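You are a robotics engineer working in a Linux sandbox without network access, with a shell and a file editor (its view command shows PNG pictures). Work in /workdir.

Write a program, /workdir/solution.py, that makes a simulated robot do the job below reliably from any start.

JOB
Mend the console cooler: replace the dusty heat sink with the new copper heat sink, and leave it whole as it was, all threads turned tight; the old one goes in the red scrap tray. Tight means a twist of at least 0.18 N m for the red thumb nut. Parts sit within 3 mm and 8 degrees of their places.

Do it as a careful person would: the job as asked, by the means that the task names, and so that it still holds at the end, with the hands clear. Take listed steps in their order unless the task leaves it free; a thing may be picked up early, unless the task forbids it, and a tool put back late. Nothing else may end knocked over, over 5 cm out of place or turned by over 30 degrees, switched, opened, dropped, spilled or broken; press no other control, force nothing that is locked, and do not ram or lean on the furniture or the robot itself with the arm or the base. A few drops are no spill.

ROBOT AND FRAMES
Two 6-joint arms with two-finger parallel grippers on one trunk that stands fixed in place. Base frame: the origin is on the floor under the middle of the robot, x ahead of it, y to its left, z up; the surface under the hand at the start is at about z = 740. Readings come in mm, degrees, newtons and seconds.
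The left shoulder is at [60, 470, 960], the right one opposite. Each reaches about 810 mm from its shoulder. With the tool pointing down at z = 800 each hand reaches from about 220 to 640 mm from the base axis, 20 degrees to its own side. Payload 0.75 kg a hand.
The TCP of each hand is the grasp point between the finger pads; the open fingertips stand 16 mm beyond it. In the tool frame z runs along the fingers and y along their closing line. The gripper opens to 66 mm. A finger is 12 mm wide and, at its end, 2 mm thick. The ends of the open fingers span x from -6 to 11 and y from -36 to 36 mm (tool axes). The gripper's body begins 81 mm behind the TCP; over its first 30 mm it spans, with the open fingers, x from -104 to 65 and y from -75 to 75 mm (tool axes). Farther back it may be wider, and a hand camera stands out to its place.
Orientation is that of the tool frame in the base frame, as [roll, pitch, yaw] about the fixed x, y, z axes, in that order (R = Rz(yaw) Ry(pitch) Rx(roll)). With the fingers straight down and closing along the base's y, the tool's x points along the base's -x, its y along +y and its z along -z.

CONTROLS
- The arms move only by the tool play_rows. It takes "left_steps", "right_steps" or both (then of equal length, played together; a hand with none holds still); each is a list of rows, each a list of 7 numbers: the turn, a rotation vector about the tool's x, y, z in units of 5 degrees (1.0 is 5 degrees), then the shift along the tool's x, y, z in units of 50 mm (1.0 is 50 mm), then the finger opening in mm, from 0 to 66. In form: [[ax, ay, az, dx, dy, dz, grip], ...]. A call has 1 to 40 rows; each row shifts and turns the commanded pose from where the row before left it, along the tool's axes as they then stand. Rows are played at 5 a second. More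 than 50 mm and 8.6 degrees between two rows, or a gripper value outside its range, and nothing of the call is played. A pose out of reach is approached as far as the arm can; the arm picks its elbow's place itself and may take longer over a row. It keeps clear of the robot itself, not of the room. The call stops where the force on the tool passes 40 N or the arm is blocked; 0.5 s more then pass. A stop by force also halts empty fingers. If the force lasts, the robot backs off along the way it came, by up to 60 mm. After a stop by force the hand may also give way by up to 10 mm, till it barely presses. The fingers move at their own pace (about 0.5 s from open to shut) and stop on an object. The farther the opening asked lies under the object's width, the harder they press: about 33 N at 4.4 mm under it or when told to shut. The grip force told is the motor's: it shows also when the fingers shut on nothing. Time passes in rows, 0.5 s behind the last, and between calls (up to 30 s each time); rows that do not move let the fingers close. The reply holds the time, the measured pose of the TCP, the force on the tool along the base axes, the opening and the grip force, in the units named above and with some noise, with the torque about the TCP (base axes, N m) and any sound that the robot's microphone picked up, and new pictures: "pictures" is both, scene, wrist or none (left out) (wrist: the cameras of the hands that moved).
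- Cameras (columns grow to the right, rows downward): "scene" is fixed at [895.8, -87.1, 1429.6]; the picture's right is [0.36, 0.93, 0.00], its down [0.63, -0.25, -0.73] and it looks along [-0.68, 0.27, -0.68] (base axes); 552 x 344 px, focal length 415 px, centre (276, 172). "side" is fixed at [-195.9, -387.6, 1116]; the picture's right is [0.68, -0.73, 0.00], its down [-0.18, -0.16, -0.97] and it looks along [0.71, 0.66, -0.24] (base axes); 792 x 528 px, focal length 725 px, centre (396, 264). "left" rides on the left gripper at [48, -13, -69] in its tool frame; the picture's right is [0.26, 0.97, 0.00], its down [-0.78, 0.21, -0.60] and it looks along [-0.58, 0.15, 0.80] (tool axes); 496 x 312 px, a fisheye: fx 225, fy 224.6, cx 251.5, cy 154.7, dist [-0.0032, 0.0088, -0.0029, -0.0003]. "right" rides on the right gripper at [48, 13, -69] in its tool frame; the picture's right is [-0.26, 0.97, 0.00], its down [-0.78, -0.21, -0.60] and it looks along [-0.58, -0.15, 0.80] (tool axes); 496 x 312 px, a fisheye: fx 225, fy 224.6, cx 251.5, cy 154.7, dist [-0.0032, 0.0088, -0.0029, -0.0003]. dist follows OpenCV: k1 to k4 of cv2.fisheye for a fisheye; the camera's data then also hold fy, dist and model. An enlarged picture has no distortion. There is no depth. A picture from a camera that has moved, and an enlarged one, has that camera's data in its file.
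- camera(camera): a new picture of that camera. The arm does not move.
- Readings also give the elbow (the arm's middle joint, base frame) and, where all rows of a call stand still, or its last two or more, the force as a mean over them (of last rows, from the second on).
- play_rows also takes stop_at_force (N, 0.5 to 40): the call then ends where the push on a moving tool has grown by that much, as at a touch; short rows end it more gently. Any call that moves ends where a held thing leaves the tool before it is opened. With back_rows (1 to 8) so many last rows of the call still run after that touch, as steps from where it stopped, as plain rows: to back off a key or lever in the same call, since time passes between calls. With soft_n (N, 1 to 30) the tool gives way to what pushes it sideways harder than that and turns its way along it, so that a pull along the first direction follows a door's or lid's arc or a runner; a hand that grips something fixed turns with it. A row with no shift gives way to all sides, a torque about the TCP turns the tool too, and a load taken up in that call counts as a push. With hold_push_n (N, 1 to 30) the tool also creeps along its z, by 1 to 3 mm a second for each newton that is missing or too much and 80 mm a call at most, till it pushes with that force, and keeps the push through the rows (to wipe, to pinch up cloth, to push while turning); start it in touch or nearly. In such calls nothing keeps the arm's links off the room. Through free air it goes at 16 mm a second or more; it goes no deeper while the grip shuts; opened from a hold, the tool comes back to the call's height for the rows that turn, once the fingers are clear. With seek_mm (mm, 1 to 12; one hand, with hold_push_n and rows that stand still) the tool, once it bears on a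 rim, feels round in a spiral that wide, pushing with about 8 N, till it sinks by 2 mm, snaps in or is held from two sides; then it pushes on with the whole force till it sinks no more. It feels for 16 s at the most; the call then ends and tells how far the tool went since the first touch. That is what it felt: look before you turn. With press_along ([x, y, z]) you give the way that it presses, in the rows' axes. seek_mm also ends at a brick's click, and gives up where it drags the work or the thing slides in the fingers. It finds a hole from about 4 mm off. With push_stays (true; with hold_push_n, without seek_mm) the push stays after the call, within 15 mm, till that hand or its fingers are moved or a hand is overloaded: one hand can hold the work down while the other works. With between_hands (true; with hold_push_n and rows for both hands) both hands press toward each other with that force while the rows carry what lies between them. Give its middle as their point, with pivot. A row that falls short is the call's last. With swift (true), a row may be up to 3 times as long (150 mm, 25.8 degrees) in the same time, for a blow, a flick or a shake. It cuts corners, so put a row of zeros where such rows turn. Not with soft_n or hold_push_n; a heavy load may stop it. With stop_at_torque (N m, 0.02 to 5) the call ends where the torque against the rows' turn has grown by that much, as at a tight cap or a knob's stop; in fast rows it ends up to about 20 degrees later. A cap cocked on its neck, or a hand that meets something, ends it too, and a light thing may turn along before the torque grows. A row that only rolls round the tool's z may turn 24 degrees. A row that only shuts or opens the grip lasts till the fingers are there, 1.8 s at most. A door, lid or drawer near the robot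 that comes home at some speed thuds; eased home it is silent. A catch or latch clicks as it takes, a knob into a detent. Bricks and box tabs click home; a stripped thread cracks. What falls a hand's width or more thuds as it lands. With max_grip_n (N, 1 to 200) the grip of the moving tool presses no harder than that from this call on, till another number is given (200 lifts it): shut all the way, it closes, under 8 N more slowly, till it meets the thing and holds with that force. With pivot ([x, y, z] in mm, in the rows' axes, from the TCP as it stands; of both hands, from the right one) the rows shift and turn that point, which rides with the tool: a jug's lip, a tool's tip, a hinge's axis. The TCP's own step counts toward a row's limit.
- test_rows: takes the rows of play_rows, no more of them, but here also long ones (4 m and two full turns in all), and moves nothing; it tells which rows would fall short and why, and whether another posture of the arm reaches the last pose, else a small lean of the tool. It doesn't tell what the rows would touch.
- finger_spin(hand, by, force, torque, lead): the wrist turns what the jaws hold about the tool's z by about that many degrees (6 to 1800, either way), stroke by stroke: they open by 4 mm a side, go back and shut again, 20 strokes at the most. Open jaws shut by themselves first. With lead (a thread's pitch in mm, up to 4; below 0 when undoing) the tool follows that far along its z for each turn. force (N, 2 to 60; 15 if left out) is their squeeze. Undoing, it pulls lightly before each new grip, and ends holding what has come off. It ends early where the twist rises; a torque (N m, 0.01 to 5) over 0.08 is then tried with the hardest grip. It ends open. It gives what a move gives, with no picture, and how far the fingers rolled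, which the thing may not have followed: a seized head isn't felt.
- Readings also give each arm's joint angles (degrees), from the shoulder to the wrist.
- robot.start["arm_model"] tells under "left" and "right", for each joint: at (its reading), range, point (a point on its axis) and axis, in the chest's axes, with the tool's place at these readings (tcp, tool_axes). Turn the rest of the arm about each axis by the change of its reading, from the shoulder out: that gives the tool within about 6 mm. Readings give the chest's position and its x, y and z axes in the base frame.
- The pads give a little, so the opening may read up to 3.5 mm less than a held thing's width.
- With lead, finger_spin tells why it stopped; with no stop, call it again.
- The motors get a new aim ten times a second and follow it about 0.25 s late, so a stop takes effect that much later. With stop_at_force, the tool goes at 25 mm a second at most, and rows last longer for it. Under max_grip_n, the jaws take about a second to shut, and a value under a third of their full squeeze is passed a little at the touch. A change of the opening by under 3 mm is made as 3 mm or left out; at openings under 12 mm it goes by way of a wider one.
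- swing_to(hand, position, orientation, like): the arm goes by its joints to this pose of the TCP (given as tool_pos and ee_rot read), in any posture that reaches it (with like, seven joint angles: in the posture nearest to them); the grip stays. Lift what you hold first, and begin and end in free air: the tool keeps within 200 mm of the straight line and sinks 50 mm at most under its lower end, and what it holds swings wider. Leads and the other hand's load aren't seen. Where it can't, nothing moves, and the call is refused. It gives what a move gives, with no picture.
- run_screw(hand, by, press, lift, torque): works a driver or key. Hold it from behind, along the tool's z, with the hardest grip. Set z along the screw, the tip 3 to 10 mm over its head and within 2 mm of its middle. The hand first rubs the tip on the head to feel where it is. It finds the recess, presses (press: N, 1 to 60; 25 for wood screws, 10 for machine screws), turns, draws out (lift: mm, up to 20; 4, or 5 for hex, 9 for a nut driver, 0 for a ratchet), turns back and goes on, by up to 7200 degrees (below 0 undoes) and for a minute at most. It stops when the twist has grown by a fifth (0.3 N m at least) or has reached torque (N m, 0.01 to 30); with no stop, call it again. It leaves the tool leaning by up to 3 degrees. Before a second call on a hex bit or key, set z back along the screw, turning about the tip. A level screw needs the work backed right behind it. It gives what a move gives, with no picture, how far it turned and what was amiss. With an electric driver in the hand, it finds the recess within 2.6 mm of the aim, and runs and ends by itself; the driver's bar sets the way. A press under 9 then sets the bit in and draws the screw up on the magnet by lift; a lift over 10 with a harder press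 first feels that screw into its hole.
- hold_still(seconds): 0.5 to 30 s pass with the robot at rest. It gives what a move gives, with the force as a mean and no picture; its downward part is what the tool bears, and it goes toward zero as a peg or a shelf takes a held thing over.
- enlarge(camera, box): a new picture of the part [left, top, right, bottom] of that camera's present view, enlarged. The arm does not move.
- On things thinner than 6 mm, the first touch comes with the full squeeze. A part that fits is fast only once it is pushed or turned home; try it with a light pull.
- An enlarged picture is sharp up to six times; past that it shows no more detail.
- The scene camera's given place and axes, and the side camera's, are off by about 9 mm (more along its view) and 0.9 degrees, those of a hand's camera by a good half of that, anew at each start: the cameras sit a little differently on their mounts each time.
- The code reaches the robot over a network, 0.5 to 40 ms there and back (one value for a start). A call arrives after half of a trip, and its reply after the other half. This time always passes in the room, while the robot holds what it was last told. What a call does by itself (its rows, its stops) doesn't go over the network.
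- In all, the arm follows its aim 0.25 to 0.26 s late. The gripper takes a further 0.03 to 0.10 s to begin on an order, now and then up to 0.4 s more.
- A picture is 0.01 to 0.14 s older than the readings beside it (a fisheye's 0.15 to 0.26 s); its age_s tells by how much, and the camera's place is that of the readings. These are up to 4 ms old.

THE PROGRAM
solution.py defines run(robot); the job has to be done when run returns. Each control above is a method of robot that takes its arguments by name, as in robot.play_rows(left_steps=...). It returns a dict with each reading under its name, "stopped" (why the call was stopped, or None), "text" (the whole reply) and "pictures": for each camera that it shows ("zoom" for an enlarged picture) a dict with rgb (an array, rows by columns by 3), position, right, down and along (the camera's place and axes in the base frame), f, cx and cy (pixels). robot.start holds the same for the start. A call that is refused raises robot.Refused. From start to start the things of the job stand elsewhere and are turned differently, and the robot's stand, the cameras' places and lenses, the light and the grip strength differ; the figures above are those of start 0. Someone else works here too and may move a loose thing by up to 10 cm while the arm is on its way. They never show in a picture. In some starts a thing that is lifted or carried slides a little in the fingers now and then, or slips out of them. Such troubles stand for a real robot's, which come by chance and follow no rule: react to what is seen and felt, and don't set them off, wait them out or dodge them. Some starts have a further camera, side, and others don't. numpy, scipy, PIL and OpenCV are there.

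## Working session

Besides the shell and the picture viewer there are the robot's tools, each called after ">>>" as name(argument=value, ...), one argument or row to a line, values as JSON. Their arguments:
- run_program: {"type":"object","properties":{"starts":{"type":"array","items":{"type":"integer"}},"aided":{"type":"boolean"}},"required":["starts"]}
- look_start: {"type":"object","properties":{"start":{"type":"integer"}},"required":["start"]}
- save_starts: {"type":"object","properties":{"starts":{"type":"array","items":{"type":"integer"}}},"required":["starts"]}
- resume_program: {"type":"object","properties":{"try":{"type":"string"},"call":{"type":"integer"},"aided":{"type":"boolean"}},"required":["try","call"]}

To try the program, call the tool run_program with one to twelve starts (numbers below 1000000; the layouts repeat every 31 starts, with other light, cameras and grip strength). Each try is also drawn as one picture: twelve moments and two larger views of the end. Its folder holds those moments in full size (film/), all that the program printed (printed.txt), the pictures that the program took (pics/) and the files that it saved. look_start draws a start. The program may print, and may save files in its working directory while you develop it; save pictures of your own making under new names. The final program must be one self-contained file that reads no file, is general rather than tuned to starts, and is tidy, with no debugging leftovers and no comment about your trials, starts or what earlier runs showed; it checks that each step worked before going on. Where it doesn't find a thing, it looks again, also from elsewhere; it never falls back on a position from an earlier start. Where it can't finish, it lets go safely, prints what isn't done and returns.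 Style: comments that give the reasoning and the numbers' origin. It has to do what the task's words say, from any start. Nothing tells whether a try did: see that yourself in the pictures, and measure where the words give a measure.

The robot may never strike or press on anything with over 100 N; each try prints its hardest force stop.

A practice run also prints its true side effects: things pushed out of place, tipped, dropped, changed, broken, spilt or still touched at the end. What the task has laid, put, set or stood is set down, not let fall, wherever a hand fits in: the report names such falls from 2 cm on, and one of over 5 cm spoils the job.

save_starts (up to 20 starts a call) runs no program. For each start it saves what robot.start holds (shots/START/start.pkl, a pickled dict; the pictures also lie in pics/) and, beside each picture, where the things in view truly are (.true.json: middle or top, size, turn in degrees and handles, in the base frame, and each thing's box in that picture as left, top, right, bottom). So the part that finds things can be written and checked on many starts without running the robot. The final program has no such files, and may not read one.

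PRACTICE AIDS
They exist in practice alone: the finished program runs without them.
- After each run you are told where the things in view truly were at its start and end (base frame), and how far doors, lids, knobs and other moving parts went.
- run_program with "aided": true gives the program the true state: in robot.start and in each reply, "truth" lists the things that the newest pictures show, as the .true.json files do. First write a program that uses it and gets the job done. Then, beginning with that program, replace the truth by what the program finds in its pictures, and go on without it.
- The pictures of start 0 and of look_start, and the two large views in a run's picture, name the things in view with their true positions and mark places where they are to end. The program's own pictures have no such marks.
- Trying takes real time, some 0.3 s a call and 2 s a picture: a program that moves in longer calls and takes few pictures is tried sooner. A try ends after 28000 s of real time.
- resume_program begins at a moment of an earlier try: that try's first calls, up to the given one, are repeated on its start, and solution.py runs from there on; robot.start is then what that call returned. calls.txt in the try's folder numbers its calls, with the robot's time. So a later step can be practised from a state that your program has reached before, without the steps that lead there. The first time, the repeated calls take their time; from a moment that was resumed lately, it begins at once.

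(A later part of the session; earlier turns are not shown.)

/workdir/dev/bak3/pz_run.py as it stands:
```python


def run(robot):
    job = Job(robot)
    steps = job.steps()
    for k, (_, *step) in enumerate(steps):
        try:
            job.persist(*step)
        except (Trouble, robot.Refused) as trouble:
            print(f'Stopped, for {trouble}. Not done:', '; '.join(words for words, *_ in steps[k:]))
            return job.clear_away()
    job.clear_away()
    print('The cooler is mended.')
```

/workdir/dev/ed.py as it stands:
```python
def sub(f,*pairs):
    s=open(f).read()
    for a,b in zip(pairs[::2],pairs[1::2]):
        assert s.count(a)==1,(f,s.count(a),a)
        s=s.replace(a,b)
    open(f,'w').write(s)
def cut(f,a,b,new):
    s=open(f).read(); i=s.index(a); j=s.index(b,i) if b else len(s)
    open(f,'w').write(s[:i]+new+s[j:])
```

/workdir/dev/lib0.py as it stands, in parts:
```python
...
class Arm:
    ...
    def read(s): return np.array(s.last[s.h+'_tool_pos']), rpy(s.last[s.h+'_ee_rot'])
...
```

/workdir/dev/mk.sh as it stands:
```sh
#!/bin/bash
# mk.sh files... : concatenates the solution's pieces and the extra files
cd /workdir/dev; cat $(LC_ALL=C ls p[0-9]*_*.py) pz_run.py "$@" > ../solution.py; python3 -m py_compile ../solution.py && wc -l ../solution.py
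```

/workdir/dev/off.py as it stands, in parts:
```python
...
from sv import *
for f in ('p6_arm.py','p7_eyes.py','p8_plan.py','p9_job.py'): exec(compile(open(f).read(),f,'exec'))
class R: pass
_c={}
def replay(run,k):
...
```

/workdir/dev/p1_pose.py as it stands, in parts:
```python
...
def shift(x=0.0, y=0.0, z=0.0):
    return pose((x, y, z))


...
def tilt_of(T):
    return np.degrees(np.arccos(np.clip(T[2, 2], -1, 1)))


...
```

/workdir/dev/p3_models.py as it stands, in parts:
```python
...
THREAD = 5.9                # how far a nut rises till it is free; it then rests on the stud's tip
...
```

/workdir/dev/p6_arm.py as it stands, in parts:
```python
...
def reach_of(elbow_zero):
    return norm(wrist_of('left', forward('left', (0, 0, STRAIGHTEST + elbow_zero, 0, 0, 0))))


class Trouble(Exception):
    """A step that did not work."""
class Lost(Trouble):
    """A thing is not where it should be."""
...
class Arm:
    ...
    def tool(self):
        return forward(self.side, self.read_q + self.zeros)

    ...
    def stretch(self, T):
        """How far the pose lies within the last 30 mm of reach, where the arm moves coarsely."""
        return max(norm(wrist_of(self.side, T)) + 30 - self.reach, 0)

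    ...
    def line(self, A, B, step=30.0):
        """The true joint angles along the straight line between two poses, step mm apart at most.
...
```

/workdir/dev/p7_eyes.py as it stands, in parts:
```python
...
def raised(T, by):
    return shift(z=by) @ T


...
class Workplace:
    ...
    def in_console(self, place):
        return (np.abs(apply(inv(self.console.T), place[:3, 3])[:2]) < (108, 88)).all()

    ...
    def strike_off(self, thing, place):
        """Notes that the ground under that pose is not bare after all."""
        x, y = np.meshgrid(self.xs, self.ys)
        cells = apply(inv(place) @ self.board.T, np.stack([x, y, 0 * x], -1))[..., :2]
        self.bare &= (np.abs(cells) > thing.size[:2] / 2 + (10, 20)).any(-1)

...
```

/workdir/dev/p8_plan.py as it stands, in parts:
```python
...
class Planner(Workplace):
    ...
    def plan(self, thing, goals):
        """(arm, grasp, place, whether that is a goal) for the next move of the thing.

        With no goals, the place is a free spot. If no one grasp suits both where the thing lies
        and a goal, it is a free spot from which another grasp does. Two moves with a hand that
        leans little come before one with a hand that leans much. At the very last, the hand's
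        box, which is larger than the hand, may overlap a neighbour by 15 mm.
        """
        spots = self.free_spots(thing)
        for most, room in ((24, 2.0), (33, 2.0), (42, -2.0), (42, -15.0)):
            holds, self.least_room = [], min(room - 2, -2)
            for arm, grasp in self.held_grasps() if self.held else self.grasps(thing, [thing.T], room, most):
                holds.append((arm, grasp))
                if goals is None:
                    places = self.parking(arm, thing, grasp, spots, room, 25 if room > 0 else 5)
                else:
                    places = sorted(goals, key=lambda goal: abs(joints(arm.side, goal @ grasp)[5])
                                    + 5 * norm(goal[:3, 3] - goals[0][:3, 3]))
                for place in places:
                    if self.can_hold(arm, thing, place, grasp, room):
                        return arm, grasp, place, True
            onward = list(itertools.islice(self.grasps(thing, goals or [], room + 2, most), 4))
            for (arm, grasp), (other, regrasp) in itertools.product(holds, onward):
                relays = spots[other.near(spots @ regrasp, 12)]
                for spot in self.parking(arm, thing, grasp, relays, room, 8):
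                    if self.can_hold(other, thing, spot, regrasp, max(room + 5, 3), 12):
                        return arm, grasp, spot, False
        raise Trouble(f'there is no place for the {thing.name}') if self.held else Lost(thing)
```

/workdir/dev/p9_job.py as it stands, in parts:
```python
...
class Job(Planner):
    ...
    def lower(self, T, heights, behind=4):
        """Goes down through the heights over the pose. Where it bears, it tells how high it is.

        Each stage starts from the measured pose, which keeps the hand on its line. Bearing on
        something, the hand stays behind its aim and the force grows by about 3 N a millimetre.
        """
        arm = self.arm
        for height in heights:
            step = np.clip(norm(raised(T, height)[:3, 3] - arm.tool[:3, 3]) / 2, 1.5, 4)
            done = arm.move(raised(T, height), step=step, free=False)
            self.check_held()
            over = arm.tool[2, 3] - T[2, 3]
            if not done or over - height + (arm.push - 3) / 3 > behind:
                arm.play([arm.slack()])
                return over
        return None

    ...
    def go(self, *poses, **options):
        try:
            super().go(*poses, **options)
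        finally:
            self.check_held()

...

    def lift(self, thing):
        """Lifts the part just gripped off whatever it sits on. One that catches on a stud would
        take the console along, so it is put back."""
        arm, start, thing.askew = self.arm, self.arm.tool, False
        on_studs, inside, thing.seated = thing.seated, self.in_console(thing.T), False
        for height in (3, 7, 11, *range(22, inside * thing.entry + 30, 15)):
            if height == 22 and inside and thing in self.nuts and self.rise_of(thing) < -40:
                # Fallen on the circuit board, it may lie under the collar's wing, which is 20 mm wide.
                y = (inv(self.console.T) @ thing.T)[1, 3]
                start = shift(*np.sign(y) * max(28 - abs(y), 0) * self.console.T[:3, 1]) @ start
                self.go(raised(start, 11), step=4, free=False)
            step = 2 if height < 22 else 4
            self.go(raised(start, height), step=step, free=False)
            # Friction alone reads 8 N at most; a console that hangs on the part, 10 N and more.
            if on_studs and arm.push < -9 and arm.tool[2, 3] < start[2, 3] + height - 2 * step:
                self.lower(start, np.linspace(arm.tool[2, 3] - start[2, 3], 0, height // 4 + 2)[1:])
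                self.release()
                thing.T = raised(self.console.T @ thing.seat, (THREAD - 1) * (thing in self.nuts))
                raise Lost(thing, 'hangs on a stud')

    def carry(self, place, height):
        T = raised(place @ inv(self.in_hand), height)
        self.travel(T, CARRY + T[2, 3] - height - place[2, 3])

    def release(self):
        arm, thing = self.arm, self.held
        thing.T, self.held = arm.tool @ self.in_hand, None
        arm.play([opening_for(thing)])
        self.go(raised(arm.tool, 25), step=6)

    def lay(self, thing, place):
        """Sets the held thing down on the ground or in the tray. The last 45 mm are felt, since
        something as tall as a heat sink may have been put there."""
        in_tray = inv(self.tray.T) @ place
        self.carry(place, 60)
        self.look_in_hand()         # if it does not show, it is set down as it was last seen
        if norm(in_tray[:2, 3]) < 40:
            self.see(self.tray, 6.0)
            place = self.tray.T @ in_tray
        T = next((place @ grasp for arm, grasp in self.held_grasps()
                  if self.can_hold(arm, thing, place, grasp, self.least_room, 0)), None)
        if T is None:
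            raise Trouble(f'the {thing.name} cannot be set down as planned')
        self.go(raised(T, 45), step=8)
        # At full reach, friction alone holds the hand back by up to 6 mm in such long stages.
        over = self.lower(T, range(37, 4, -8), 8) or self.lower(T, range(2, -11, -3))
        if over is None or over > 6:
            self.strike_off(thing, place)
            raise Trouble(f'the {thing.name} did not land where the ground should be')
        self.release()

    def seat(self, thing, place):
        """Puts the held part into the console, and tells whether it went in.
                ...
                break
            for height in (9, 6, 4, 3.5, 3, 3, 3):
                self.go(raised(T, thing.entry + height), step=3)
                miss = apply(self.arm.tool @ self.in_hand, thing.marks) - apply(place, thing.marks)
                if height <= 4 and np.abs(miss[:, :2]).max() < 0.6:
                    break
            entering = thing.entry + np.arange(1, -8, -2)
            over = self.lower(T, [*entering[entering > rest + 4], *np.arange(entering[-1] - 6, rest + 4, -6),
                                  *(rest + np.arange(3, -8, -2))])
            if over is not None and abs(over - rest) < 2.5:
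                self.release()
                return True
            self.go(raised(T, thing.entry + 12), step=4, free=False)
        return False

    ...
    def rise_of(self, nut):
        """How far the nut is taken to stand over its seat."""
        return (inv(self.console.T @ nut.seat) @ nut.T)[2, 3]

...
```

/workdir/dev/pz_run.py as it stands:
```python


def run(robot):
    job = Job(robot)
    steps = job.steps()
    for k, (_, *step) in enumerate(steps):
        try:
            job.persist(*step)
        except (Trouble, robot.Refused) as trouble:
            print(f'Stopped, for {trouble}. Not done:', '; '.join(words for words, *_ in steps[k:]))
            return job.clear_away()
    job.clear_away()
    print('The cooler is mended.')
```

View /tmp/m.png

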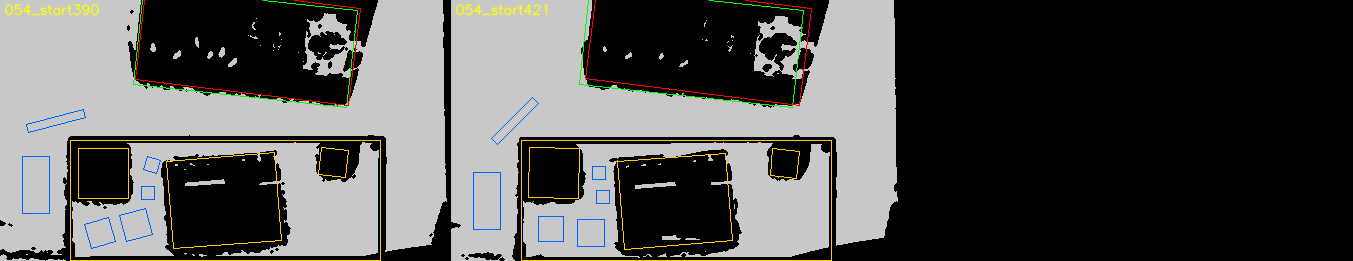

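```bash
cd /workdir/dev; cat > /tmp/e4.py <<'E'
exec(open('ed.py').read())
sub('p9_job.py','''        Each stage starts from the measured pose, which keeps the hand on its line. Bearing on
        something, the hand stays behind its aim and the force grows by about 3 N a millimetre.
        """
        arm = self.arm
        for height in heights:
''','''        Each stage starts from the measured pose, which keeps the hand on its line. Bearing on
        something, the hand stays behind its aim and the force grows by about 3 N a millimetre.
        Friction holds it back too, but it then keeps sinking, with 8 N at most.
        """
        arm = self.arm
        for height in heights:
            before = arm.tool[2, 3] - T[2, 3]
''','''            if not done or over - height + (arm.push - 3) / 3 > behind:
''','''            stalled = before - over < 1 or arm.push > 8
            if not done or (stalled and over - height + (arm.push - 3) / 3 > behind):
''','range(2, -11, -3))','range(2, -17, -3))','*(rest + np.arange(3, -8, -2))','*(rest + np.arange(3, -10, -2))',
'''            raise Trouble(f'the {thing.name} did not land where the ground should be')
        self.release()
''','''            raise Trouble(f'the {thing.name} did not land where the ground should be')
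        self.release()
        thing.spot = None
''')
cut('p9_job.py','    def lift(self, thing):','    def carry(self','''    def lift(self, thing):
        """Lifts the part just gripped off whatever it sits on. One that catches on a stud would
        take the console along, so it is put back."""
        arm, start, nut = self.arm, self.arm.tool, thing in self.nuts
        on_studs = thing.seated and (nut or thing in (self.collar, self.bar))
        inside, thing.seated, thing.askew = self.in_console(thing.T), False, False
        for height in (3, 7, 11, *range(22, inside * thing.entry + 30, 15)):
            if height == 22 and inside and nut and self.rise_of(thing) < -40:
                # Fallen on the circuit board, it may lie under the collar's wing, which is 20 mm wide.
                y = (inv(self.console.T) @ thing.T)[1, 3]
                start = shift(*np.sign(y) * max(28 - abs(y), 0) * self.console.T[:3, 1]) @ start
                self.go(raised(start, 11), step=4, free=False)
            self.go(raised(start, height), step=2 if height < 22 else 4, free=False)
            # Friction alone reads 8 N at most; a console that hangs on the part, 10 N and more.
            risen = arm.tool[2, 3] - start[2, 3]
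            if on_studs and arm.push < -9 and risen < height - (4 if nut else 8):
                self.lower(start, np.linspace(risen, 0, height // 4 + 2)[1:])
                self.release()
                thing.T = raised(self.console.T @ thing.seat, (THREAD - 1) * nut)
                raise Lost(thing, 'hangs on a stud')

''')
sub('p8_plan.py','''        box, which is larger than the hand, may overlap a neighbour by 15 mm.
''','''        box, which is larger than the hand, may overlap a neighbour by 15 mm. If there is no place
        even then, one that was kept for another part is given up.
''','''                        return arm, grasp, spot, False
''','''                        return arm, grasp, spot, False
        for other in self.things:
            if holds and other is not thing and other.spot is not None:
                other.spot = None
                return self.plan(thing, goals)
''')
E
python3 /tmp/e4.py; cat > g38.py <<'E'
"390: replan after the spot was struck off"
from off import *
import time
W,view,f=replay('054_start390',40); d,S=_c['054_start390']; s=S['take off the clamp bar'][1]
for a,v in zip(W.arms,s['arms']): a.zeros,a.mount,a.lag,a.aim,a.grip,a.calibrated=v; a.reach=reach_of(a.zeros[2])
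W.arm=W.arms[0]; W.bare=s['bare']; W.leaflet=s['leaflet']
for n in W.nuts: n.spot=None
arm,g,P,_=W.plan(W.bar,None); print(arm.side,180-tilt_of(g),P[:3,3],arm.stretch(P@g))
W.held,W.in_hand=W.bar,inv(g); W.bar.seated=False
for k in range(4):
    W.strike_off(W.bar,P); t0=time.time()
    try: arm,g,P,_=W.plan(W.bar,None); print(P[:3,3],[t.spot is not None for t in W.things],time.time()-t0)
    except Trouble as t: print(t,time.time()-t0); break
E
python3 g38.py
```

```text
Traceback (most recent call last):
  File "/workdir/dev/g38.py", line 4, in <module>
    W,view,f=replay('054_start390',40); d,S=_c['054_start390']; s=S['take off the clamp bar'][1]
                                            ^^
NameError: name '_c' is not defined
```

```bash
cd /workdir/dev; sed -i 's/^from off import \*/from off import *\nfrom off import _c/' g38.py; python3 g38.py
```

```text
left 6.000000000000085 [625.52 395.25 740.  ] 2.818594725623143
[521.55 419.39 740.  ] [False, False, False, False, False, False, True, True, False, False] 0.9613721370697021
[529.63 475.38 740.  ] [False, False, False, False, False, False, True, True, False, False] 0.3101179599761963
[417.36 283.54 752.  ] [False, False, False, False, False, False, False, True, False, False] 0.6316654682159424
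there is no place for the clamp bar 0.3279571533203125
```

```bash
cd /workdir/dev; awk 'length>109{print FILENAME": "FNR}' p[0-9]*.py; ./mk.sh x_dbg.py e9.py; cp p*.py bak3/
```

```text
2120 ../solution.py
```

>>> run_program(
  starts=[434,435,438,441,443,444,446,448,449,450,452,453],
  aided=true,
)

```text
start 434: the program ran to its end; ended at 1238 s after 934 calls; force stops 0; side effects: none; picture: runs/055_start434/film.png
truly, at the start (base frame, mm): open games console middle [369.0, 101.0, 801.0], turned -86.0 degrees; copper heat sink middle [449.0, -75.0, 768.0], turned -17.0 degrees; blue air collar middle [374.0, 102.0, 813.0], turned -86.0 degrees; processor fan middle [374.0, 102.0, 822.0], turned -86.0 degrees; clamp bar middle [374.0, 102.0, 834.0], turned -86.0 degrees; red thumb nut middle [371.0, 150.0, 846.0], turned -86.0 degrees; red thumb nut middle [377.0, 54.0, 846.0], turned -86.0 degrees; dusty heat sink middle [374.0, 102.0, 787.0], turned -86.0 degrees; scrap tray top [416.0, 306.0, 756.0], turned -91.0 degrees; red scrap tray middle [416.0, 306.0, 766.0], turned -91.0 degrees; beige job board middle [356.0, 62.0, 746.0], turned -91.0 degrees; console cooler leaflet middle [635.0, 13.0, 873.0], turned -102.0 degrees
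truly, at the end (base frame, mm): open games console middle [367.0, 103.0, 801.0], turned -86.0 degrees; copper heat sink middle [372.0, 103.0, 787.0], turned 94.0 degrees; blue air collar middle [373.0, 102.0, 813.0], turned -86.0 degrees; processor fan middle [373.0, 102.0, 822.0], turned -86.0 degrees; clamp bar middle [373.0, 103.0, 834.0], turned -86.0 degrees; red thumb nut middle [369.0, 151.0, 846.0], turned 59.0 degrees; red thumb nut middle [375.0, 55.0, 846.0], turned -14.0 degrees; dusty heat sink middle [420.0, 304.0, 772.0], turned -32.0 degrees; scrap tray top [416.0, 306.0, 756.0], turned -91.0 degrees; red scrap tray middle [416.0, 306.0, 766.0], turned -91.0 degrees; beige job board middle [356.0, 62.0, 746.0], turned -91.0 degrees
Trying again: the clamp bar is not where it was
done
cpu 85.598425777

start 435: the program ran to its end; ended at 1235 s after 919 calls; force stops 0; side effects: none; picture: runs/055_start435/film.png
truly, at the start (base frame, mm): open games console middle [392.0, -117.0, 801.0], turned -140.0 degrees; copper heat sink middle [290.0, -320.0, 768.0], turned -74.0 degrees; blue air collar middle [396.0, -121.0, 813.0], turned -140.0 degrees; processor fan middle [396.0, -121.0, 822.0], turned -140.0 degrees; clamp bar middle [396.0, -121.0, 834.0], turned -140.0 degrees; red thumb nut middle [432.0, -90.0, 846.0], turned -140.0 degrees; red thumb nut middle [359.0, -152.0, 846.0], turned -140.0 degrees; dusty heat sink middle [396.0, -121.0, 787.0], turned -140.0 degrees; scrap tray top [571.0, -6.0, 756.0], turned -138.0 degrees; console cooler leaflet middle [527.0, -369.0, 873.0], turned -130.0 degrees; beige job board middle [354.0, -130.0, 746.0], turned -138.0 degrees; red scrap tray middle [571.0,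 -6.0, 766.0], turned -138.0 degrees
truly, at the end (base frame, mm): open games console middle [392.0, -120.0, 801.0], turned -140.0 degrees; copper heat sink middle [395.0, -124.0, 787.0], turned -140.0 degrees; blue air collar middle [395.0, -123.0, 813.0], turned -140.0 degrees; processor fan middle [396.0, -123.0, 822.0], turned -140.0 degrees; clamp bar middle [396.0, -124.0, 834.0], turned -140.0 degrees; red thumb nut middle [432.0, -93.0, 846.0], turned 54.0 degrees; red thumb nut middle [358.0, -155.0, 846.0], turned 27.0 degrees; dusty heat sink middle [576.0, -2.0, 772.0], turned 43.0 degrees; scrap tray top [572.0, -6.0, 756.0], turned -138.0 degrees; console cooler leaflet middle [527.0, -369.0, 873.0], turned -130.0 degrees; beige job board middle [353.0, -131.0, 746.0], turned -138.0 degrees
done
cpu 100.7657662

start 438: the program ran to its end; ended at 1387 s after 1059 calls; force stops 0; side effects: none; picture: runs/055_start438/film.png
truly, at the start (base frame, mm): open games console middle [375.0, 58.0, 801.0], turned -79.0 degrees; copper heat sink middle [458.0, -110.0, 768.0], turned -177.0 degrees; blue air collar middle [380.0, 59.0, 813.0], turned -79.0 degrees; processor fan middle [380.0, 59.0, 822.0], turned -79.0 degrees; clamp bar middle [380.0, 59.0, 834.0], turned -79.0 degrees; red thumb nut middle [371.0, 106.0, 846.0], turned -79.0 degrees; red thumb nut middle [388.0, 12.0, 846.0], turned -79.0 degrees; dusty heat sink middle [380.0, 59.0, 787.0], turned -79.0 degrees; scrap tray top [438.0, 266.0, 756.0], turned -90.0 degrees; beige job board middle [382.0, 22.0, 746.0], turned -90.0 degrees; red scrap tray middle [438.0, 266.0, 766.0], turned -90.0 degrees; console cooler leaflet middle [643.0, 88.0, 873.0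], turned -92.0 degrees
truly, at the end (base frame, mm): open games console middle [369.0, 62.0, 801.0], turned -80.0 degrees; copper heat sink middle [374.0, 63.0, 787.0], turned 100.0 degrees; blue air collar middle [374.0, 63.0, 813.0], turned -80.0 degrees; processor fan middle [373.0, 63.0, 822.0], turned -80.0 degrees; clamp bar middle [374.0, 63.0, 834.0], turned -80.0 degrees; red thumb nut middle [365.0, 110.0, 846.0], turned 14.0 degrees; red thumb nut middle [383.0, 16.0, 846.0], turned 155.0 degrees; dusty heat sink middle [441.0, 264.0, 772.0], turned -30.0 degrees; scrap tray top [438.0, 266.0, 756.0], turned -90.0 degrees; red scrap tray middle [438.0, 266.0, 766.0], turned -90.0 degrees
Trying again: the copper heat sink is not where it was
done
cpu 77.105780073

start 441: the program ran to its end; ended at 1293 s after 1003 calls; force stops 0; side effects: none; picture: runs/055_start441/film.png
truly, at the start (base frame, mm): open games console middle [386.0, -127.0, 801.0], turned -125.0 degrees; copper heat sink middle [297.0, -288.0, 768.0], turned -96.0 degrees; blue air collar middle [390.0, -130.0, 813.0], turned -125.0 degrees; processor fan middle [390.0, -130.0, 822.0], turned -125.0 degrees; clamp bar middle [390.0, -130.0, 834.0], turned -125.0 degrees; red thumb nut middle [417.0, -91.0, 846.0], turned -125.0 degrees; red thumb nut middle [362.0, -169.0, 846.0], turned -125.0 degrees; dusty heat sink middle [390.0, -130.0, 787.0], turned -125.0 degrees; scrap tray top [558.0, -9.0, 756.0], turned -132.0 degrees; console cooler leaflet middle [597.0, -313.0, 873.0], turned -139.0 degrees; beige job board middle [352.0, -153.0, 746.0], turned -132.0 degrees; red scrap tray middle [558.0, -9.0, 766.0], turned -132.0 degrees
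truly, at the end (base frame, mm): open games console middle [384.0, -129.0, 801.0], turned -127.0 degrees; copper heat sink middle [388.0, -132.0, 787.0], turned -127.0 degrees; blue air collar middle [389.0, -133.0, 813.0], turned -127.0 degrees; processor fan middle [389.0, -134.0, 822.0], turned -126.0 degrees; clamp bar middle [388.0, -133.0, 834.0], turned -126.0 degrees; red thumb nut middle [417.0, -94.0, 846.0], turned 113.0 degrees; red thumb nut middle [360.0, -171.0, 846.0], turned 28.0 degrees; dusty heat sink middle [561.0, -5.0, 772.0], turned -131.0 degrees; scrap tray top [558.0, -9.0, 756.0], turned -132.0 degrees; console cooler leaflet middle [597.0, -313.0, 873.0], turned -139.0 degrees; beige job board middle [352.0, -153.0, 746.0], turned -132.0 degrees
done
cpu 66.01044939

start 443: the program ran to its end; ended at 1257 s after 940 calls; force stops 0; side effects: none; picture: runs/055_start443/film.png
truly, at the start (base frame, mm): open games console middle [376.0, 65.0, 801.0], turned -82.0 degrees; copper heat sink middle [484.0, -102.0, 768.0], turned -66.0 degrees; blue air collar middle [381.0, 66.0, 813.0], turned -82.0 degrees; processor fan middle [381.0, 66.0, 822.0], turned -82.0 degrees; clamp bar middle [381.0, 66.0, 834.0], turned -82.0 degrees; red thumb nut middle [374.0, 113.0, 846.0], turned -82.0 degrees; red thumb nut middle [388.0, 18.0, 846.0], turned -82.0 degrees; dusty heat sink middle [381.0, 66.0, 787.0], turned -82.0 degrees; scrap tray top [411.0, 257.0, 756.0], turned -85.0 degrees; beige job board middle [379.0, 8.0, 746.0], turned -85.0 degrees; console cooler leaflet middle [670.0, 2.0, 873.0], turned -84.0 degrees; red scrap tray middle [411.0, 257.0, 766.0], turned -85.0 degrees
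truly, at the end (base frame, mm): open games console middle [370.0, 69.0, 801.0], turned -83.0 degrees; copper heat sink middle [375.0, 69.0, 787.0], turned -83.0 degrees; blue air collar middle [375.0, 70.0, 813.0], turned -82.0 degrees; processor fan middle [376.0, 70.0, 822.0], turned -82.0 degrees; clamp bar middle [375.0, 69.0, 834.0], turned -82.0 degrees; red thumb nut middle [369.0, 117.0, 846.0], turned 69.0 degrees; red thumb nut middle [381.0, 22.0, 846.0], turned 35.0 degrees; dusty heat sink middle [411.0, 257.0, 772.0], turned -24.0 degrees; scrap tray top [411.0, 257.0, 756.0], turned -84.0 degrees; red scrap tray middle [411.0, 257.0, 766.0], turned -84.0 degrees
done
cpu 72.675918642

start 444: the program ran to its end; ended at 1210 s after 922 calls; force stops 0; side effects: none; picture: runs/055_start444/film.png
truly, at the start (base frame, mm): open games console middle [381.0, -128.0, 801.0], turned -135.0 degrees; copper heat sink middle [295.0, -289.0, 768.0], turned 146.0 degrees; blue air collar middle [384.0, -132.0, 813.0], turned -135.0 degrees; processor fan middle [384.0, -132.0, 822.0], turned -135.0 degrees; clamp bar middle [384.0, -132.0, 834.0], turned -135.0 degrees; red thumb nut middle [418.0, -98.0, 846.0], turned -135.0 degrees; red thumb nut middle [350.0, -166.0, 846.0], turned -135.0 degrees; dusty heat sink middle [384.0, -132.0, 787.0], turned -135.0 degrees; scrap tray top [554.0, -32.0, 756.0], turned -139.0 degrees; console cooler leaflet middle [553.0, -348.0, 873.0], turned -141.0 degrees; beige job board middle [333.0, -150.0, 746.0], turned -139.0 degrees; red scrap tray middle [554.0, -32.0, 766.0], turned -139.0 degrees
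truly, at the end (base frame, mm): open games console middle [378.0, -133.0, 801.0], turned -136.0 degrees; copper heat sink middle [382.0, -136.0, 787.0], turned -136.0 degrees; blue air collar middle [382.0, -136.0, 813.0], turned -136.0 degrees; processor fan middle [382.0, -135.0, 822.0], turned -136.0 degrees; clamp bar middle [382.0, -136.0, 834.0], turned -136.0 degrees; red thumb nut middle [416.0, -103.0, 846.0], turned 89.0 degrees; red thumb nut middle [347.0, -170.0, 846.0], turned 37.0 degrees; dusty heat sink middle [558.0, -30.0, 772.0], turned 70.0 degrees; scrap tray top [554.0, -33.0, 756.0], turned -139.0 degrees; console cooler leaflet middle [553.0, -348.0, 873.0], turned -141.0 degrees; beige job board middle [332.0, -150.0, 746.0], turned -139.0 degrees
done
cpu 81.25948918099999

start 446: the program ran to its end; ended at 1227 s after 944 calls; force stops 0; side effects: none; picture: runs/055_start446/film.png
truly, at the start (base frame, mm): open games console middle [341.0, 63.0, 801.0], turned -90.0 degrees; copper heat sink middle [446.0, -211.0, 768.0], turned -111.0 degrees; blue air collar middle [346.0, 63.0, 813.0], turned -90.0 degrees; processor fan middle [346.0, 63.0, 822.0], turned -90.0 degrees; clamp bar middle [346.0, 63.0, 834.0], turned -90.0 degrees; red thumb nut middle [346.0, 111.0, 846.0], turned -90.0 degrees; red thumb nut middle [347.0, 15.0, 846.0], turned -90.0 degrees; dusty heat sink middle [346.0, 63.0, 787.0], turned -90.0 degrees; scrap tray top [431.0, 273.0, 756.0], turned -95.0 degrees; beige job board middle [355.0, 34.0, 746.0], turned -95.0 degrees; red scrap tray middle [431.0, 273.0, 766.0], turned -95.0 degrees; console cooler leaflet middle [665.0, 102.0, 873.0], turned -92.0 degrees
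truly, at the end (base frame, mm): open games console middle [339.0, 65.0, 801.0], turned -90.0 degrees; copper heat sink middle [344.0, 65.0, 787.0], turned 90.0 degrees; blue air collar middle [344.0, 64.0, 813.0], turned -90.0 degrees; processor fan middle [345.0, 64.0, 822.0], turned -90.0 degrees; clamp bar middle [344.0, 64.0, 834.0], turned -90.0 degrees; red thumb nut middle [344.0, 113.0, 846.0], turned 111.0 degrees; red thumb nut middle [344.0, 17.0, 846.0], turned -47.0 degrees; dusty heat sink middle [432.0, 271.0, 772.0], turned -35.0 degrees; scrap tray top [432.0, 273.0, 756.0], turned -95.0 degrees; red scrap tray middle [432.0, 273.0, 766.0], turned -95.0 degrees
Trying again: the air collar is not where it was
done
cpu 69.155448697

start 448: the program ran to its end; ended at 1215 s after 924 calls; force stops 0; side effects: none; picture: runs/055_start448/film.png
truly, at the start (base frame, mm): open games console middle [360.0, 49.0, 801.0], turned -102.0 degrees; copper heat sink middle [444.0, -132.0, 768.0], turned -115.0 degrees; blue air collar middle [365.0, 48.0, 813.0], turned -102.0 degrees; processor fan middle [365.0, 48.0, 822.0], turned -102.0 degrees; clamp bar middle [365.0, 48.0, 834.0], turned -102.0 degrees; red thumb nut middle [375.0, 95.0, 846.0], turned -102.0 degrees; red thumb nut middle [355.0, 1.0, 846.0], turned -102.0 degrees; dusty heat sink middle [365.0, 48.0, 787.0], turned -102.0 degrees; scrap tray top [416.0, 264.0, 756.0], turned -88.0 degrees; beige job board middle [369.0, 17.0, 746.0], turned -88.0 degrees; red scrap tray middle [416.0, 264.0, 766.0], turned -88.0 degrees; console cooler leaflet middle [689.0, 21.0, 873.0], turned -96.0 degrees
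truly, at the end (base frame, mm): open games console middle [355.0, 52.0, 801.0], turned -103.0 degrees; copper heat sink middle [360.0, 51.0, 787.0], turned 77.0 degrees; blue air collar middle [360.0, 51.0, 813.0], turned -102.0 degrees; processor fan middle [360.0, 50.0, 822.0], turned -102.0 degrees; clamp bar middle [360.0, 50.0, 834.0], turned -103.0 degrees; red thumb nut middle [370.0, 97.0, 846.0], turned 109.0 degrees; red thumb nut middle [349.0, 4.0, 846.0], turned -78.0 degrees; dusty heat sink middle [418.0, 263.0, 772.0], turned -28.0 degrees; scrap tray top [417.0, 264.0, 756.0], turned -88.0 degrees; red scrap tray middle [417.0, 264.0, 766.0], turned -88.0 degrees
done
cpu 83.135607915

start 449: the program ran to its end; ended at 1222 s after 924 calls; force stops 0; side effects: none; picture: runs/055_start449/film.png
truly, at the start (base frame, mm): open games console middle [359.0, 80.0, 801.0], turned -88.0 degrees; copper heat sink middle [435.0, -125.0, 768.0], turned 176.0 degrees; blue air collar middle [364.0, 80.0, 813.0], turned -88.0 degrees; processor fan middle [364.0, 80.0, 822.0], turned -88.0 degrees; clamp bar middle [364.0, 80.0, 834.0], turned -88.0 degrees; red thumb nut middle [362.0, 128.0, 846.0], turned -88.0 degrees; red thumb nut middle [365.0, 32.0, 846.0], turned -88.0 degrees; dusty heat sink middle [364.0, 80.0, 787.0], turned -88.0 degrees; scrap tray top [440.0, 272.0, 756.0], turned -96.0 degrees; beige job board middle [361.0, 34.0, 746.0], turned -96.0 degrees; red scrap tray middle [440.0, 272.0, 766.0], turned -96.0 degrees; console cooler leaflet middle [634.0, 70.0, 873.0], turned -92.0 degrees
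truly, at the end (base frame, mm): open games console middle [356.0, 81.0, 801.0], turned -89.0 degrees; copper heat sink middle [362.0, 82.0, 787.0], turned 91.0 degrees; blue air collar middle [362.0, 81.0, 813.0], turned -89.0 degrees; processor fan middle [362.0, 81.0, 822.0], turned -89.0 degrees; clamp bar middle [362.0, 82.0, 834.0], turned -89.0 degrees; red thumb nut middle [360.0, 130.0, 846.0], turned 8.0 degrees; red thumb nut middle [363.0, 34.0, 846.0], turned 62.0 degrees; dusty heat sink middle [443.0, 270.0, 772.0], turned -20.0 degrees; scrap tray top [440.0, 273.0, 756.0], turned -96.0 degrees; red scrap tray middle [440.0, 273.0, 766.0], turned -96.0 degrees
done
cpu 65.53560464799999

start 450: the program ran to its end; ended at 1425 s after 1074 calls; force stops 0; side effects: none; picture: runs/055_start450/film.png
truly, at the start (base frame, mm): open games console middle [378.0, 38.0, 801.0], turned -87.0 degrees; copper heat sink middle [473.0, -139.0, 768.0], turned 0.0 degrees; blue air collar middle [383.0, 38.0, 813.0], turned -87.0 degrees; processor fan middle [383.0, 38.0, 822.0], turned -87.0 degrees; clamp bar middle [383.0, 38.0, 834.0], turned -87.0 degrees; red thumb nut middle [381.0, 86.0, 846.0], turned -87.0 degrees; red thumb nut middle [385.0, -10.0, 846.0], turned -87.0 degrees; dusty heat sink middle [383.0, 38.0, 787.0], turned -87.0 degrees; scrap tray top [396.0, 260.0, 756.0], turned -84.0 degrees; beige job board middle [365.0, 11.0, 746.0], turned -84.0 degrees; red scrap tray middle [396.0, 260.0, 766.0], turned -84.0 degrees; console cooler leaflet middle [648.0, 89.0, 873.0], turned -95.0 degrees
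truly, at the end (base frame, mm): open games console middle [374.0, 35.0, 801.0], turned -89.0 degrees; copper heat sink middle [379.0, 36.0, 787.0], turned -89.0 degrees; blue air collar middle [379.0, 35.0, 813.0], turned -88.0 degrees; processor fan middle [380.0, 34.0, 822.0], turned -88.0 degrees; clamp bar middle [380.0, 35.0, 834.0], turned -89.0 degrees; red thumb nut middle [378.0, 84.0, 846.0], turned -57.0 degrees; red thumb nut middle [380.0, -12.0, 846.0], turned 89.0 degrees; dusty heat sink middle [398.0, 259.0, 772.0], turned -39.0 degrees; scrap tray top [396.0, 260.0, 756.0], turned -84.0 degrees; red scrap tray middle [396.0, 260.0, 766.0], turned -84.0 degrees
Trying again: the second thumb nut is not where it was
Trying again: the second thumb nut cannot be gripped as planned
done
cpu 75.489726453

start 452: the program ran to its end; ended at 1503 s after 1162 calls; force stops 0; side effects: none; picture: runs/055_start452/film.png
truly, at the start (base frame, mm): open games console middle [455.0, 57.0, 801.0], turned -86.0 degrees; copper heat sink middle [534.0, -162.0, 768.0], turned -96.0 degrees; blue air collar middle [460.0, 58.0, 813.0], turned -86.0 degrees; processor fan middle [460.0, 58.0, 822.0], turned -86.0 degrees; clamp bar middle [460.0, 58.0, 834.0], turned -86.0 degrees; red thumb nut middle [457.0, 106.0, 846.0], turned -86.0 degrees; red thumb nut middle [464.0, 10.0, 846.0], turned -86.0 degrees; dusty heat sink middle [460.0, 58.0, 787.0], turned -86.0 degrees; scrap tray top [517.0, 301.0, 756.0], turned -91.0 degrees; red scrap tray middle [517.0, 301.0, 766.0], turned -91.0 degrees; beige job board middle [459.0, 56.0, 746.0], turned -91.0 degrees
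truly, at the end (base frame, mm): open games console middle [452.0, 57.0, 801.0], turned -86.0 degrees; copper heat sink middle [457.0, 58.0, 787.0], turned -86.0 degrees; blue air collar middle [458.0, 57.0, 813.0], turned -86.0 degrees; processor fan middle [458.0, 57.0, 822.0], turned -86.0 degrees; clamp bar middle [458.0, 57.0, 834.0], turned -86.0 degrees; red thumb nut middle [454.0, 106.0, 846.0], turned 20.0 degrees; red thumb nut middle [461.0, 10.0, 846.0], turned -3.0 degrees; dusty heat sink middle [519.0, 299.0, 772.0], turned 165.0 degrees; scrap tray top [517.0, 300.0, 756.0], turned -91.0 degrees; red scrap tray middle [517.0, 300.0, 766.0], turned -91.0 degrees
Trying again: the fingers slid off the second thumb nut
Trying again: the fingers slid off the second thumb nut
Trying again: the second thumb nut hangs on a stud
Trying again: the clamp bar is not where it was
Trying again: the air collar is not where it was
Trying again: the fingers slid off the second thumb nut
done
cpu 83.372407223

start 453: the program ran to its end; ended at 1348 s after 1013 calls; force stops 0; side effects: none; picture: runs/055_start453/film.png
truly, at the start (base frame, mm): open games console middle [387.0, 86.0, 801.0], turned -97.0 degrees; copper heat sink middle [528.0, -213.0, 766.0], turned 82.0 degrees; blue air collar middle [392.0, 86.0, 813.0], turned -97.0 degrees; processor fan middle [392.0, 86.0, 822.0], turned -97.0 degrees; clamp bar middle [392.0, 86.0, 834.0], turned -97.0 degrees; red thumb nut middle [398.0, 133.0, 846.0], turned -97.0 degrees; red thumb nut middle [386.0, 38.0, 846.0], turned -97.0 degrees; dusty heat sink middle [392.0, 86.0, 787.0], turned -97.0 degrees; scrap tray top [453.0, 292.0, 756.0], turned -90.0 degrees;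 beige job board middle [399.0, 47.0, 746.0], turned -90.0 degrees; red scrap tray middle [453.0, 292.0, 766.0], turned -90.0 degrees; console cooler leaflet middle [668.0, 102.0, 873.0], turned -98.0 degrees
truly, at the end (base frame, mm): open games console middle [381.0, 92.0, 801.0], turned -95.0 degrees; copper heat sink middle [386.0, 92.0, 787.0], turned 85.0 degrees; blue air collar middle [387.0, 92.0, 813.0], turned -95.0 degrees; processor fan middle [387.0, 92.0, 822.0], turned -95.0 degrees; clamp bar middle [387.0, 91.0, 834.0], turned -95.0 degrees; red thumb nut middle [390.0, 139.0, 846.0], turned 172.0 degrees; red thumb nut middle [382.0, 44.0, 846.0], turned 68.0 degrees; dusty heat sink middle [455.0, 292.0, 772.0], turned -30.0 degrees; scrap tray top [453.0, 292.0, 756.0], turned -90.0 degrees; red scrap tray middle [453.0, 292.0, 766.0], turned -90.0 degrees
Trying again: the copper heat sink is not where it was
Trying again: the air collar is not where it was
Trying again: the air collar is not where it was
done
cpu 98.64220661600001
```

```bash
cd /workdir/runs; cat > /tmp/rec.py <<'E'
import sys,glob,re
for d in sorted(glob.glob('/workdir/runs/%s_start*'%sys.argv[1])):
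    L=open(d+'/log.txt').read().split('\n'); step=''
    for i,l in enumerate(L):
        if 'STEP' in l: step=l.split('STEP')[1]
        if 'RECOVER' in l:
            print(d[-3:],step,'|',l.split('|')[0].split('RECOVER')[1])
            for x in L[i-3:i]: print('      ',x[:150])
E
python3 /tmp/rec.py 055
```

```text
434  fit the clamp bar |  the clamp bar is not where it was 
        536   746   plan clamp bar left lean 0 [377. 103. 830.] -85 True
        540   752   fit p70 clamp bar 0.84 251 moved [-0.2  0.6 -0.3  0.1 -0.   0. ]
        543   755   fit p71 clamp bar 0.03 251 moved [ 0.1  0.4  0.1 -0.  -0.2  0.1]
438  fit the copper heat sink |  the copper heat sink is not where it was 
        406   603 calibrated right [-1.27  0.52 -1.29  1.98  2.02 -3.09] [ 53.01  15.68 -69.91] console [381.4   58.82 752.01] -78.9
        406   603   plan copper heat sink right lean 12 [381.  59. 771.] -79 True
        410   608   fit p55 copper heat sink 0.15 841 moved [-26.2 -27.9   1.8  -4.7   1.6  -0.2]
446  fit the air collar |  the air collar is not where it was 
        444   630   plan air collar left lean 0 [342.  60. 803.] -89 True
        446   638   plan air collar left lean 0 [342.  60. 803.] -89 True
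        450   643   fit p59 air collar 0.18 556 moved [-2.3 21.2  0.5 -2.8  0.3  0.7]
450  screw on the second thumb nut |  the second thumb nut is not where it was 
        745   988   plan second thumb nut right lean 0 [375. -10. 839.] -58 True
        747   994   plan second thumb nut right lean 0 [375. -10. 839.] -58 True
        751  1000   fit p86 second thumb nut 0.02 215 moved [ 1.1 -2.7 -0.1 -0.   0.  -0. ]
450  screw on the second thumb nut |  the second thumb nut cannot be gripped as planned 
        759  1009   plan second thumb nut right lean 3 [375. -10. 839.] -118 True
        763  1015   fit p89 second thumb nut 0.48 215 moved [ 1.9 -2.6 -0.  -0.3 -1.2 -0. ]
        766  1017   fit p90 second thumb nut 0.53 212 moved [-0.6  0.3 -0.4  0.2 -0.2 -0. ]
452  take off the second thumb nut |  the fingers slid off the second thumb nut 
        197   297   rise 2.5 -> 1.8
        203   303   grip 26.5 11.4 [5.2, -5.9, 3.1] [467.3   8.5 868.9]
        204   305    TEXT stopped in row 5 (left hand): the held thing left the tool; the commanded pose is now the measured one []
452  take off the second thumb nut |  the fingers slid off the second thumb nut 
        228   341   rise 4.7 -> 3.9
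        232   346   grip 26.5 11.8 [9.1, -11.1, 5.3] [465.2   9.8 869.4]
        233   348    TEXT stopped in row 9 (left hand): the held thing left the tool; the commanded pose is now the measured one []
452  take off the second thumb nut |  the second thumb nut hangs on a stud 
        273   408   lift miss [-0.4  0.3 -1.8] [-0.3, 0.5, -9.1] 26.7
        274   409   lift miss [-0.9  1.1 -4.6] [-1.7, 3.2, -12.0] 26.7
        276   411   lower None 1.19535:0.3(-1.1,-0.1)-2 0:0.4(-1.0,-0.1)-0
452  take off the clamp bar |  the clamp bar is not where it was 
        345   507   fit p49 console 0.86 411 moved [-0.7 -0.2 -0.2  0.   0.1  0. ]
        349   511   lower None 2:0.6(0.6,0.1)1 0:0.6(1.0,-0.2)-3
        351   514   grip 0.0 6.9 [-3.6, 3.9, -0.8] [463.6  59.3 855.1]
452  fit the air collar |  the air collar is not where it was 
        590   822   plan air collar left lean 0 [464.  55. 803.] -87 True
        592   829   plan air collar left lean 0 [464.  55. 803.] -87 True
        596   834   fit p74 air collar 0.16 516 moved [ 1.7 -2.2 -0.9  3.2 -0.7 -0.4]
452  screw on the second thumb nut |  the fingers slid off the second thumb nut 
        965  1288   rise 3.4 -> 2.0
        973  1296   grip 26.6 11.3 [-1.0, 1.5, 0.0] [463.3  11.2 864.8]
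        974  1299    TEXT stopped in row 10 (left hand): the held thing left the tool; the commanded pose is now the measured one []
453  fit the copper heat sink |  the copper heat sink is not where it was 
        428   633   lift miss [-0.8  0.1 -1.3] [19.1, 6.2, -4.6] 54.6
        429   634    TEXT stopped in row 1 (right hand): the held thing left the tool; the commanded pose is now the measured one []
        429   634   lift miss [ 1.8 -0.9 -8.1] [7.6, 2.7, -0.2] 13.5
453  fit the air collar |  the air collar is not where it was 
        495   718   plan air collar left lean 0 [397.  86. 803.] -97 True
        497   726   plan air collar left lean 0 [397.  86. 803.] -97 True
        501   731   fit p68 air collar 0.23 517 moved [ 5.8  6.4  0.5  2.8 -8.8 -0.3]
453  fit the air collar |  the air collar is not where it was 
        502   734   lift miss [0.2 0.6 1.9] [-0.1, -0.3, -7.1] 65.5
        507   739   cand p69 air collar [('0.26', 347, 396), ('0.13', 379, 192), ('0.11', 392, 385), ('0.10', 392, 186), ('0.10', 350, 190), ('0.08', 434, 38
        509   744   fit p70 air collar 0.78 556 moved [ 2.6 -2.9 -6.  -4.3 -3.6  0.7]
```

```bash
cd /workdir/runs; awk '/STEP take off the clamp bar/,/STEP take off the fan/' 055_start452/log.txt | cut -c1-260 | grep -v "lift miss"; grep calibrated 055_start452/log.txt;  awk '/STEP fit the air collar/,/STEP fit the fan/' 055_start453/log.txt | cut -c1-330 | grep -v "lift miss" | head -16; awk '/STEP fit the copper/,/STEP fit the air/' 055_start453/log.txt | cut -c1-260 | head -22
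```

```text
 340   498 STEP take off the clamp bar
 340   498   plan clamp bar left lean 6 [504. 210. 752.] 180 True
 345   507   fit p49 console 0.86 411 moved [-0.7 -0.2 -0.2  0.   0.1  0. ]
 349   511   lower None 2:0.6(0.6,0.1)1 0:0.6(1.0,-0.2)-3
 351   514   grip 0.0 6.9 [-3.6, 3.9, -0.8] [463.6  59.3 855.1]
 351   514 RECOVER the clamp bar is not where it was | console 455 57 801 y-87 t0; copper 534 -162 768 y-96 t0; collar 460 57 813 y-87 t0; fan 460 57 822 y-87 t0; bar 460 57 834 y-87 t0; nut 405 291 759 y73 t0; nut 568 448 747 y-107 t0; dusty  460 57 787 y-87 
 358   524   fit p50 console 0.91 801 moved [ 0.6  0.1  0.1  0.   0.  -0. ]
 358   524   fit p50 clamp bar 0.88 251 moved [-0.2 -0.1 -0.2  0.   0.6 -0.6]
 358   524   plan clamp bar left lean 6 [504. 210. 752.] 180 True
 363   533   fit p51 console 0.87 453 moved [-0.2  0.3 -0.2  0.  -0.1  0. ]
 367   537   lower None 2:3.0(-0.5,-0.9)1 0:1.0(-0.7,-0.7)3
 373   542   grip 15.1 19.2 [2.8, -3.2, 0.3] [463.   59.6 850.3]
 382   554   held p52 clamp bar 0.87 200 moved [-0.2 -0.1 -1.8  0.2  1.3 -0.2]
 388   561   lower None 37:35.9(-0.3,-0.2)3 29:26.5(-1.5,1.7)2 21:18.8(-0.9,-0.4)2 13:11.4(-1.6,0.2)3 5:3.0(-1.5,1.0)2
 392   565   lower -1.4 2:1.6(-1.3,1.3)2 -1:-1.0(-1.0,1.2)7 -4:-1.4(1.4,-0.2)9 -7:-1.4(1.3,-0.2)2
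 394   567 STEP take off the fan
  51    75 calibrated left [ 1.4   0.11 -0.47 -3.8  -0.09 -1.33] [ 44.17 -14.11 -66.47] console [463.48  55.78 752.  ] -85.8
 524   748 calibrated right [-1.19  0.15 -0.4   2.13  0.77 -0.18] [ 39.45   8.16 -62.88] console [462.86  55.59 752.  ] -86.4
 495   718 STEP fit the air collar
 495   718   plan air collar left lean 0 [397.  86. 803.] -97 True
 497   726   plan air collar left lean 0 [397.  86. 803.] -97 True
 501   731   fit p68 air collar 0.23 517 moved [ 5.8  6.4  0.5  2.8 -8.8 -0.3]
 501   731 RECOVER the air collar is not where it was | console 385 89 801 y-96 t0; copper 390 88 787 y84 t0; collar 340 396 750 y1 t0; fan 495 419 747 y0 t0; bar 561 356 744 y-90 t0; nut 614 420 747 y143 t0; nut 557 460 747 y165 t0; dusty  455 292 772 y-30 t0; tray 453 292 766 y-90 t0
 507   739   cand p69 air collar [('0.26', 347, 396), ('0.13', 379, 192), ('0.11', 392, 385), ('0.10', 392, 186), ('0.10', 350, 190), ('0.08', 434, 388)]
 509   744   fit p70 air collar 0.78 556 moved [ 2.6 -2.9 -6.  -4.3 -3.6  0.7]
 509   744 RECOVER the air collar is not where it was | console 385 89 801 y-96 t0; copper 390 88 787 y84 t0; collar 340 396 750 y1 t0; fan 495 419 747 y0 t0; bar 561 356 744 y-90 t0; nut 614 420 747 y143 t0; nut 557 460 747 y165 t0; dusty  455 292 772 y-30 t0; tray 453 292 766 y-90 t0
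 513   748   cand p71 air collar [('0.31', 347, 394), ('0.14', 332, 160), ('0.12', 348, 181), ('0.12', 390, 385), ('0.11', 302, 385), ('0.09', 552, 269)]
 515   753   fit p72 air collar 0.84 542 moved [ 2.7  0.2 -2.8 -0.6 -0.8  0.6]
 515   753   plan air collar left lean 0 [397.  86. 803.] -97 True
 519   759   fit p73 air collar 0.82 514 moved [-0.9 -0.3  1.6  0.1  0.7 -0.1]
 522   761   fit p74 air collar 0.80 512 moved [ 0.3  0.   0.1 -0.4  0.  -0. ]
 526   766   lower None 2:1.5(0.0,-0.4)4 0:-0.2(0.6,-0.4)3
 528   768   grip 53.0 19.4 [-4.1, 0.3, 0.1] [352.2 393.8 759.8]
 536   779   held p75 air collar 0.78 483 moved [-0.3 -0.1  0.3 -0.3  0.1  0.1]
 388   568 STEP fit the copper heat sink
 388   568   plan copper heat sink right lean 18 [397.  86. 771.] -97 True
 412   609 calibrated right [-1.03 -0.25  0.36  1.6  -0.43 -1.31] [ 42.35  13.29 -68.98] console [396.57  86.05 752.03] -96.7
 412   609   plan copper heat sink right lean 18 [397.  86. 771.] -97 True
 416   619   fit p58 copper heat sink 0.90 893 moved [ 0.1 -0.7  0.4  0.5  0.3  1.1]
 419   623   fit p59 copper heat sink 0.90 891 moved [ 0.4 -0.1  0.2  0.  -0.2 -0. ]
 423   626   lower None 2:1.5(0.1,0.5)-5 0:0.8(0.3,0.3)2
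 425   629   grip 54.1 17.2 [14.0, 5.5, 1.2] [ 537.9 -224.5  784.9]
 426   630   lift miss [-1.9 -1.  -2.3] [19.8, 7.4, -7.3] 54.1
 427   631   lift miss [-1.4 -1.2 -4. ] [2.1, 0.3, -6.7] 54.1
 428   633   lift miss [-0.8  0.1 -1.3] [19.1, 6.2, -4.6] 54.6
 429   634    TEXT stopped in row 1 (right hand): the held thing left the tool; the commanded pose is now the measured one []
 429   634   lift miss [ 1.8 -0.9 -8.1] [7.6, 2.7, -0.2] 13.5
 429   634 RECOVER the copper heat sink is not where it was | console 385 89 801 y-96 t0; copper 511 -213 768 y79 t0; collar 390 427 750 y1 t0; fan 495 419 747 y0 t0; bar 561 356 744 y-90 t0; nut 614 420 747 y143 t0; nut 557 460 747 y165 t0; dusty  455 292 772
 431   638   lift miss [1.3 2.4 9.6] [0.7, -0.2, -5.6] 25.0
 436   647   cand p60 copper heat sink [('0.19', 506, -213), ('0.13', 401, -51), ('0.12', 464, -207), ('0.11', 487, -250), ('0.10', 443, -55)]
 438   650   fit p61 copper heat sink 0.93 1024 moved [ 1.2 -5.3 -3.  -1.3 -3.2  4.2]
 438   650   plan copper heat sink right lean 18 [397.  86. 771.] -97 True
 442   661   fit p62 copper heat sink 0.85 891 moved [ 3.4 -1.5  3.1 -1.  -3.1 -0.1]
 445   665   fit p63 copper heat sink 0.87 891 moved [ 0.3 -0.2  0.  -0.2 -0.1 -0. ]
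 449   669   lower None 2:2.8(0.2,0.5)4 0:-0.3(-0.4,-0.3)3
 451   671   grip 53.6 19.6 [-1.5, -0.3, -0.4] [ 507.  -224.5  783.6]
```

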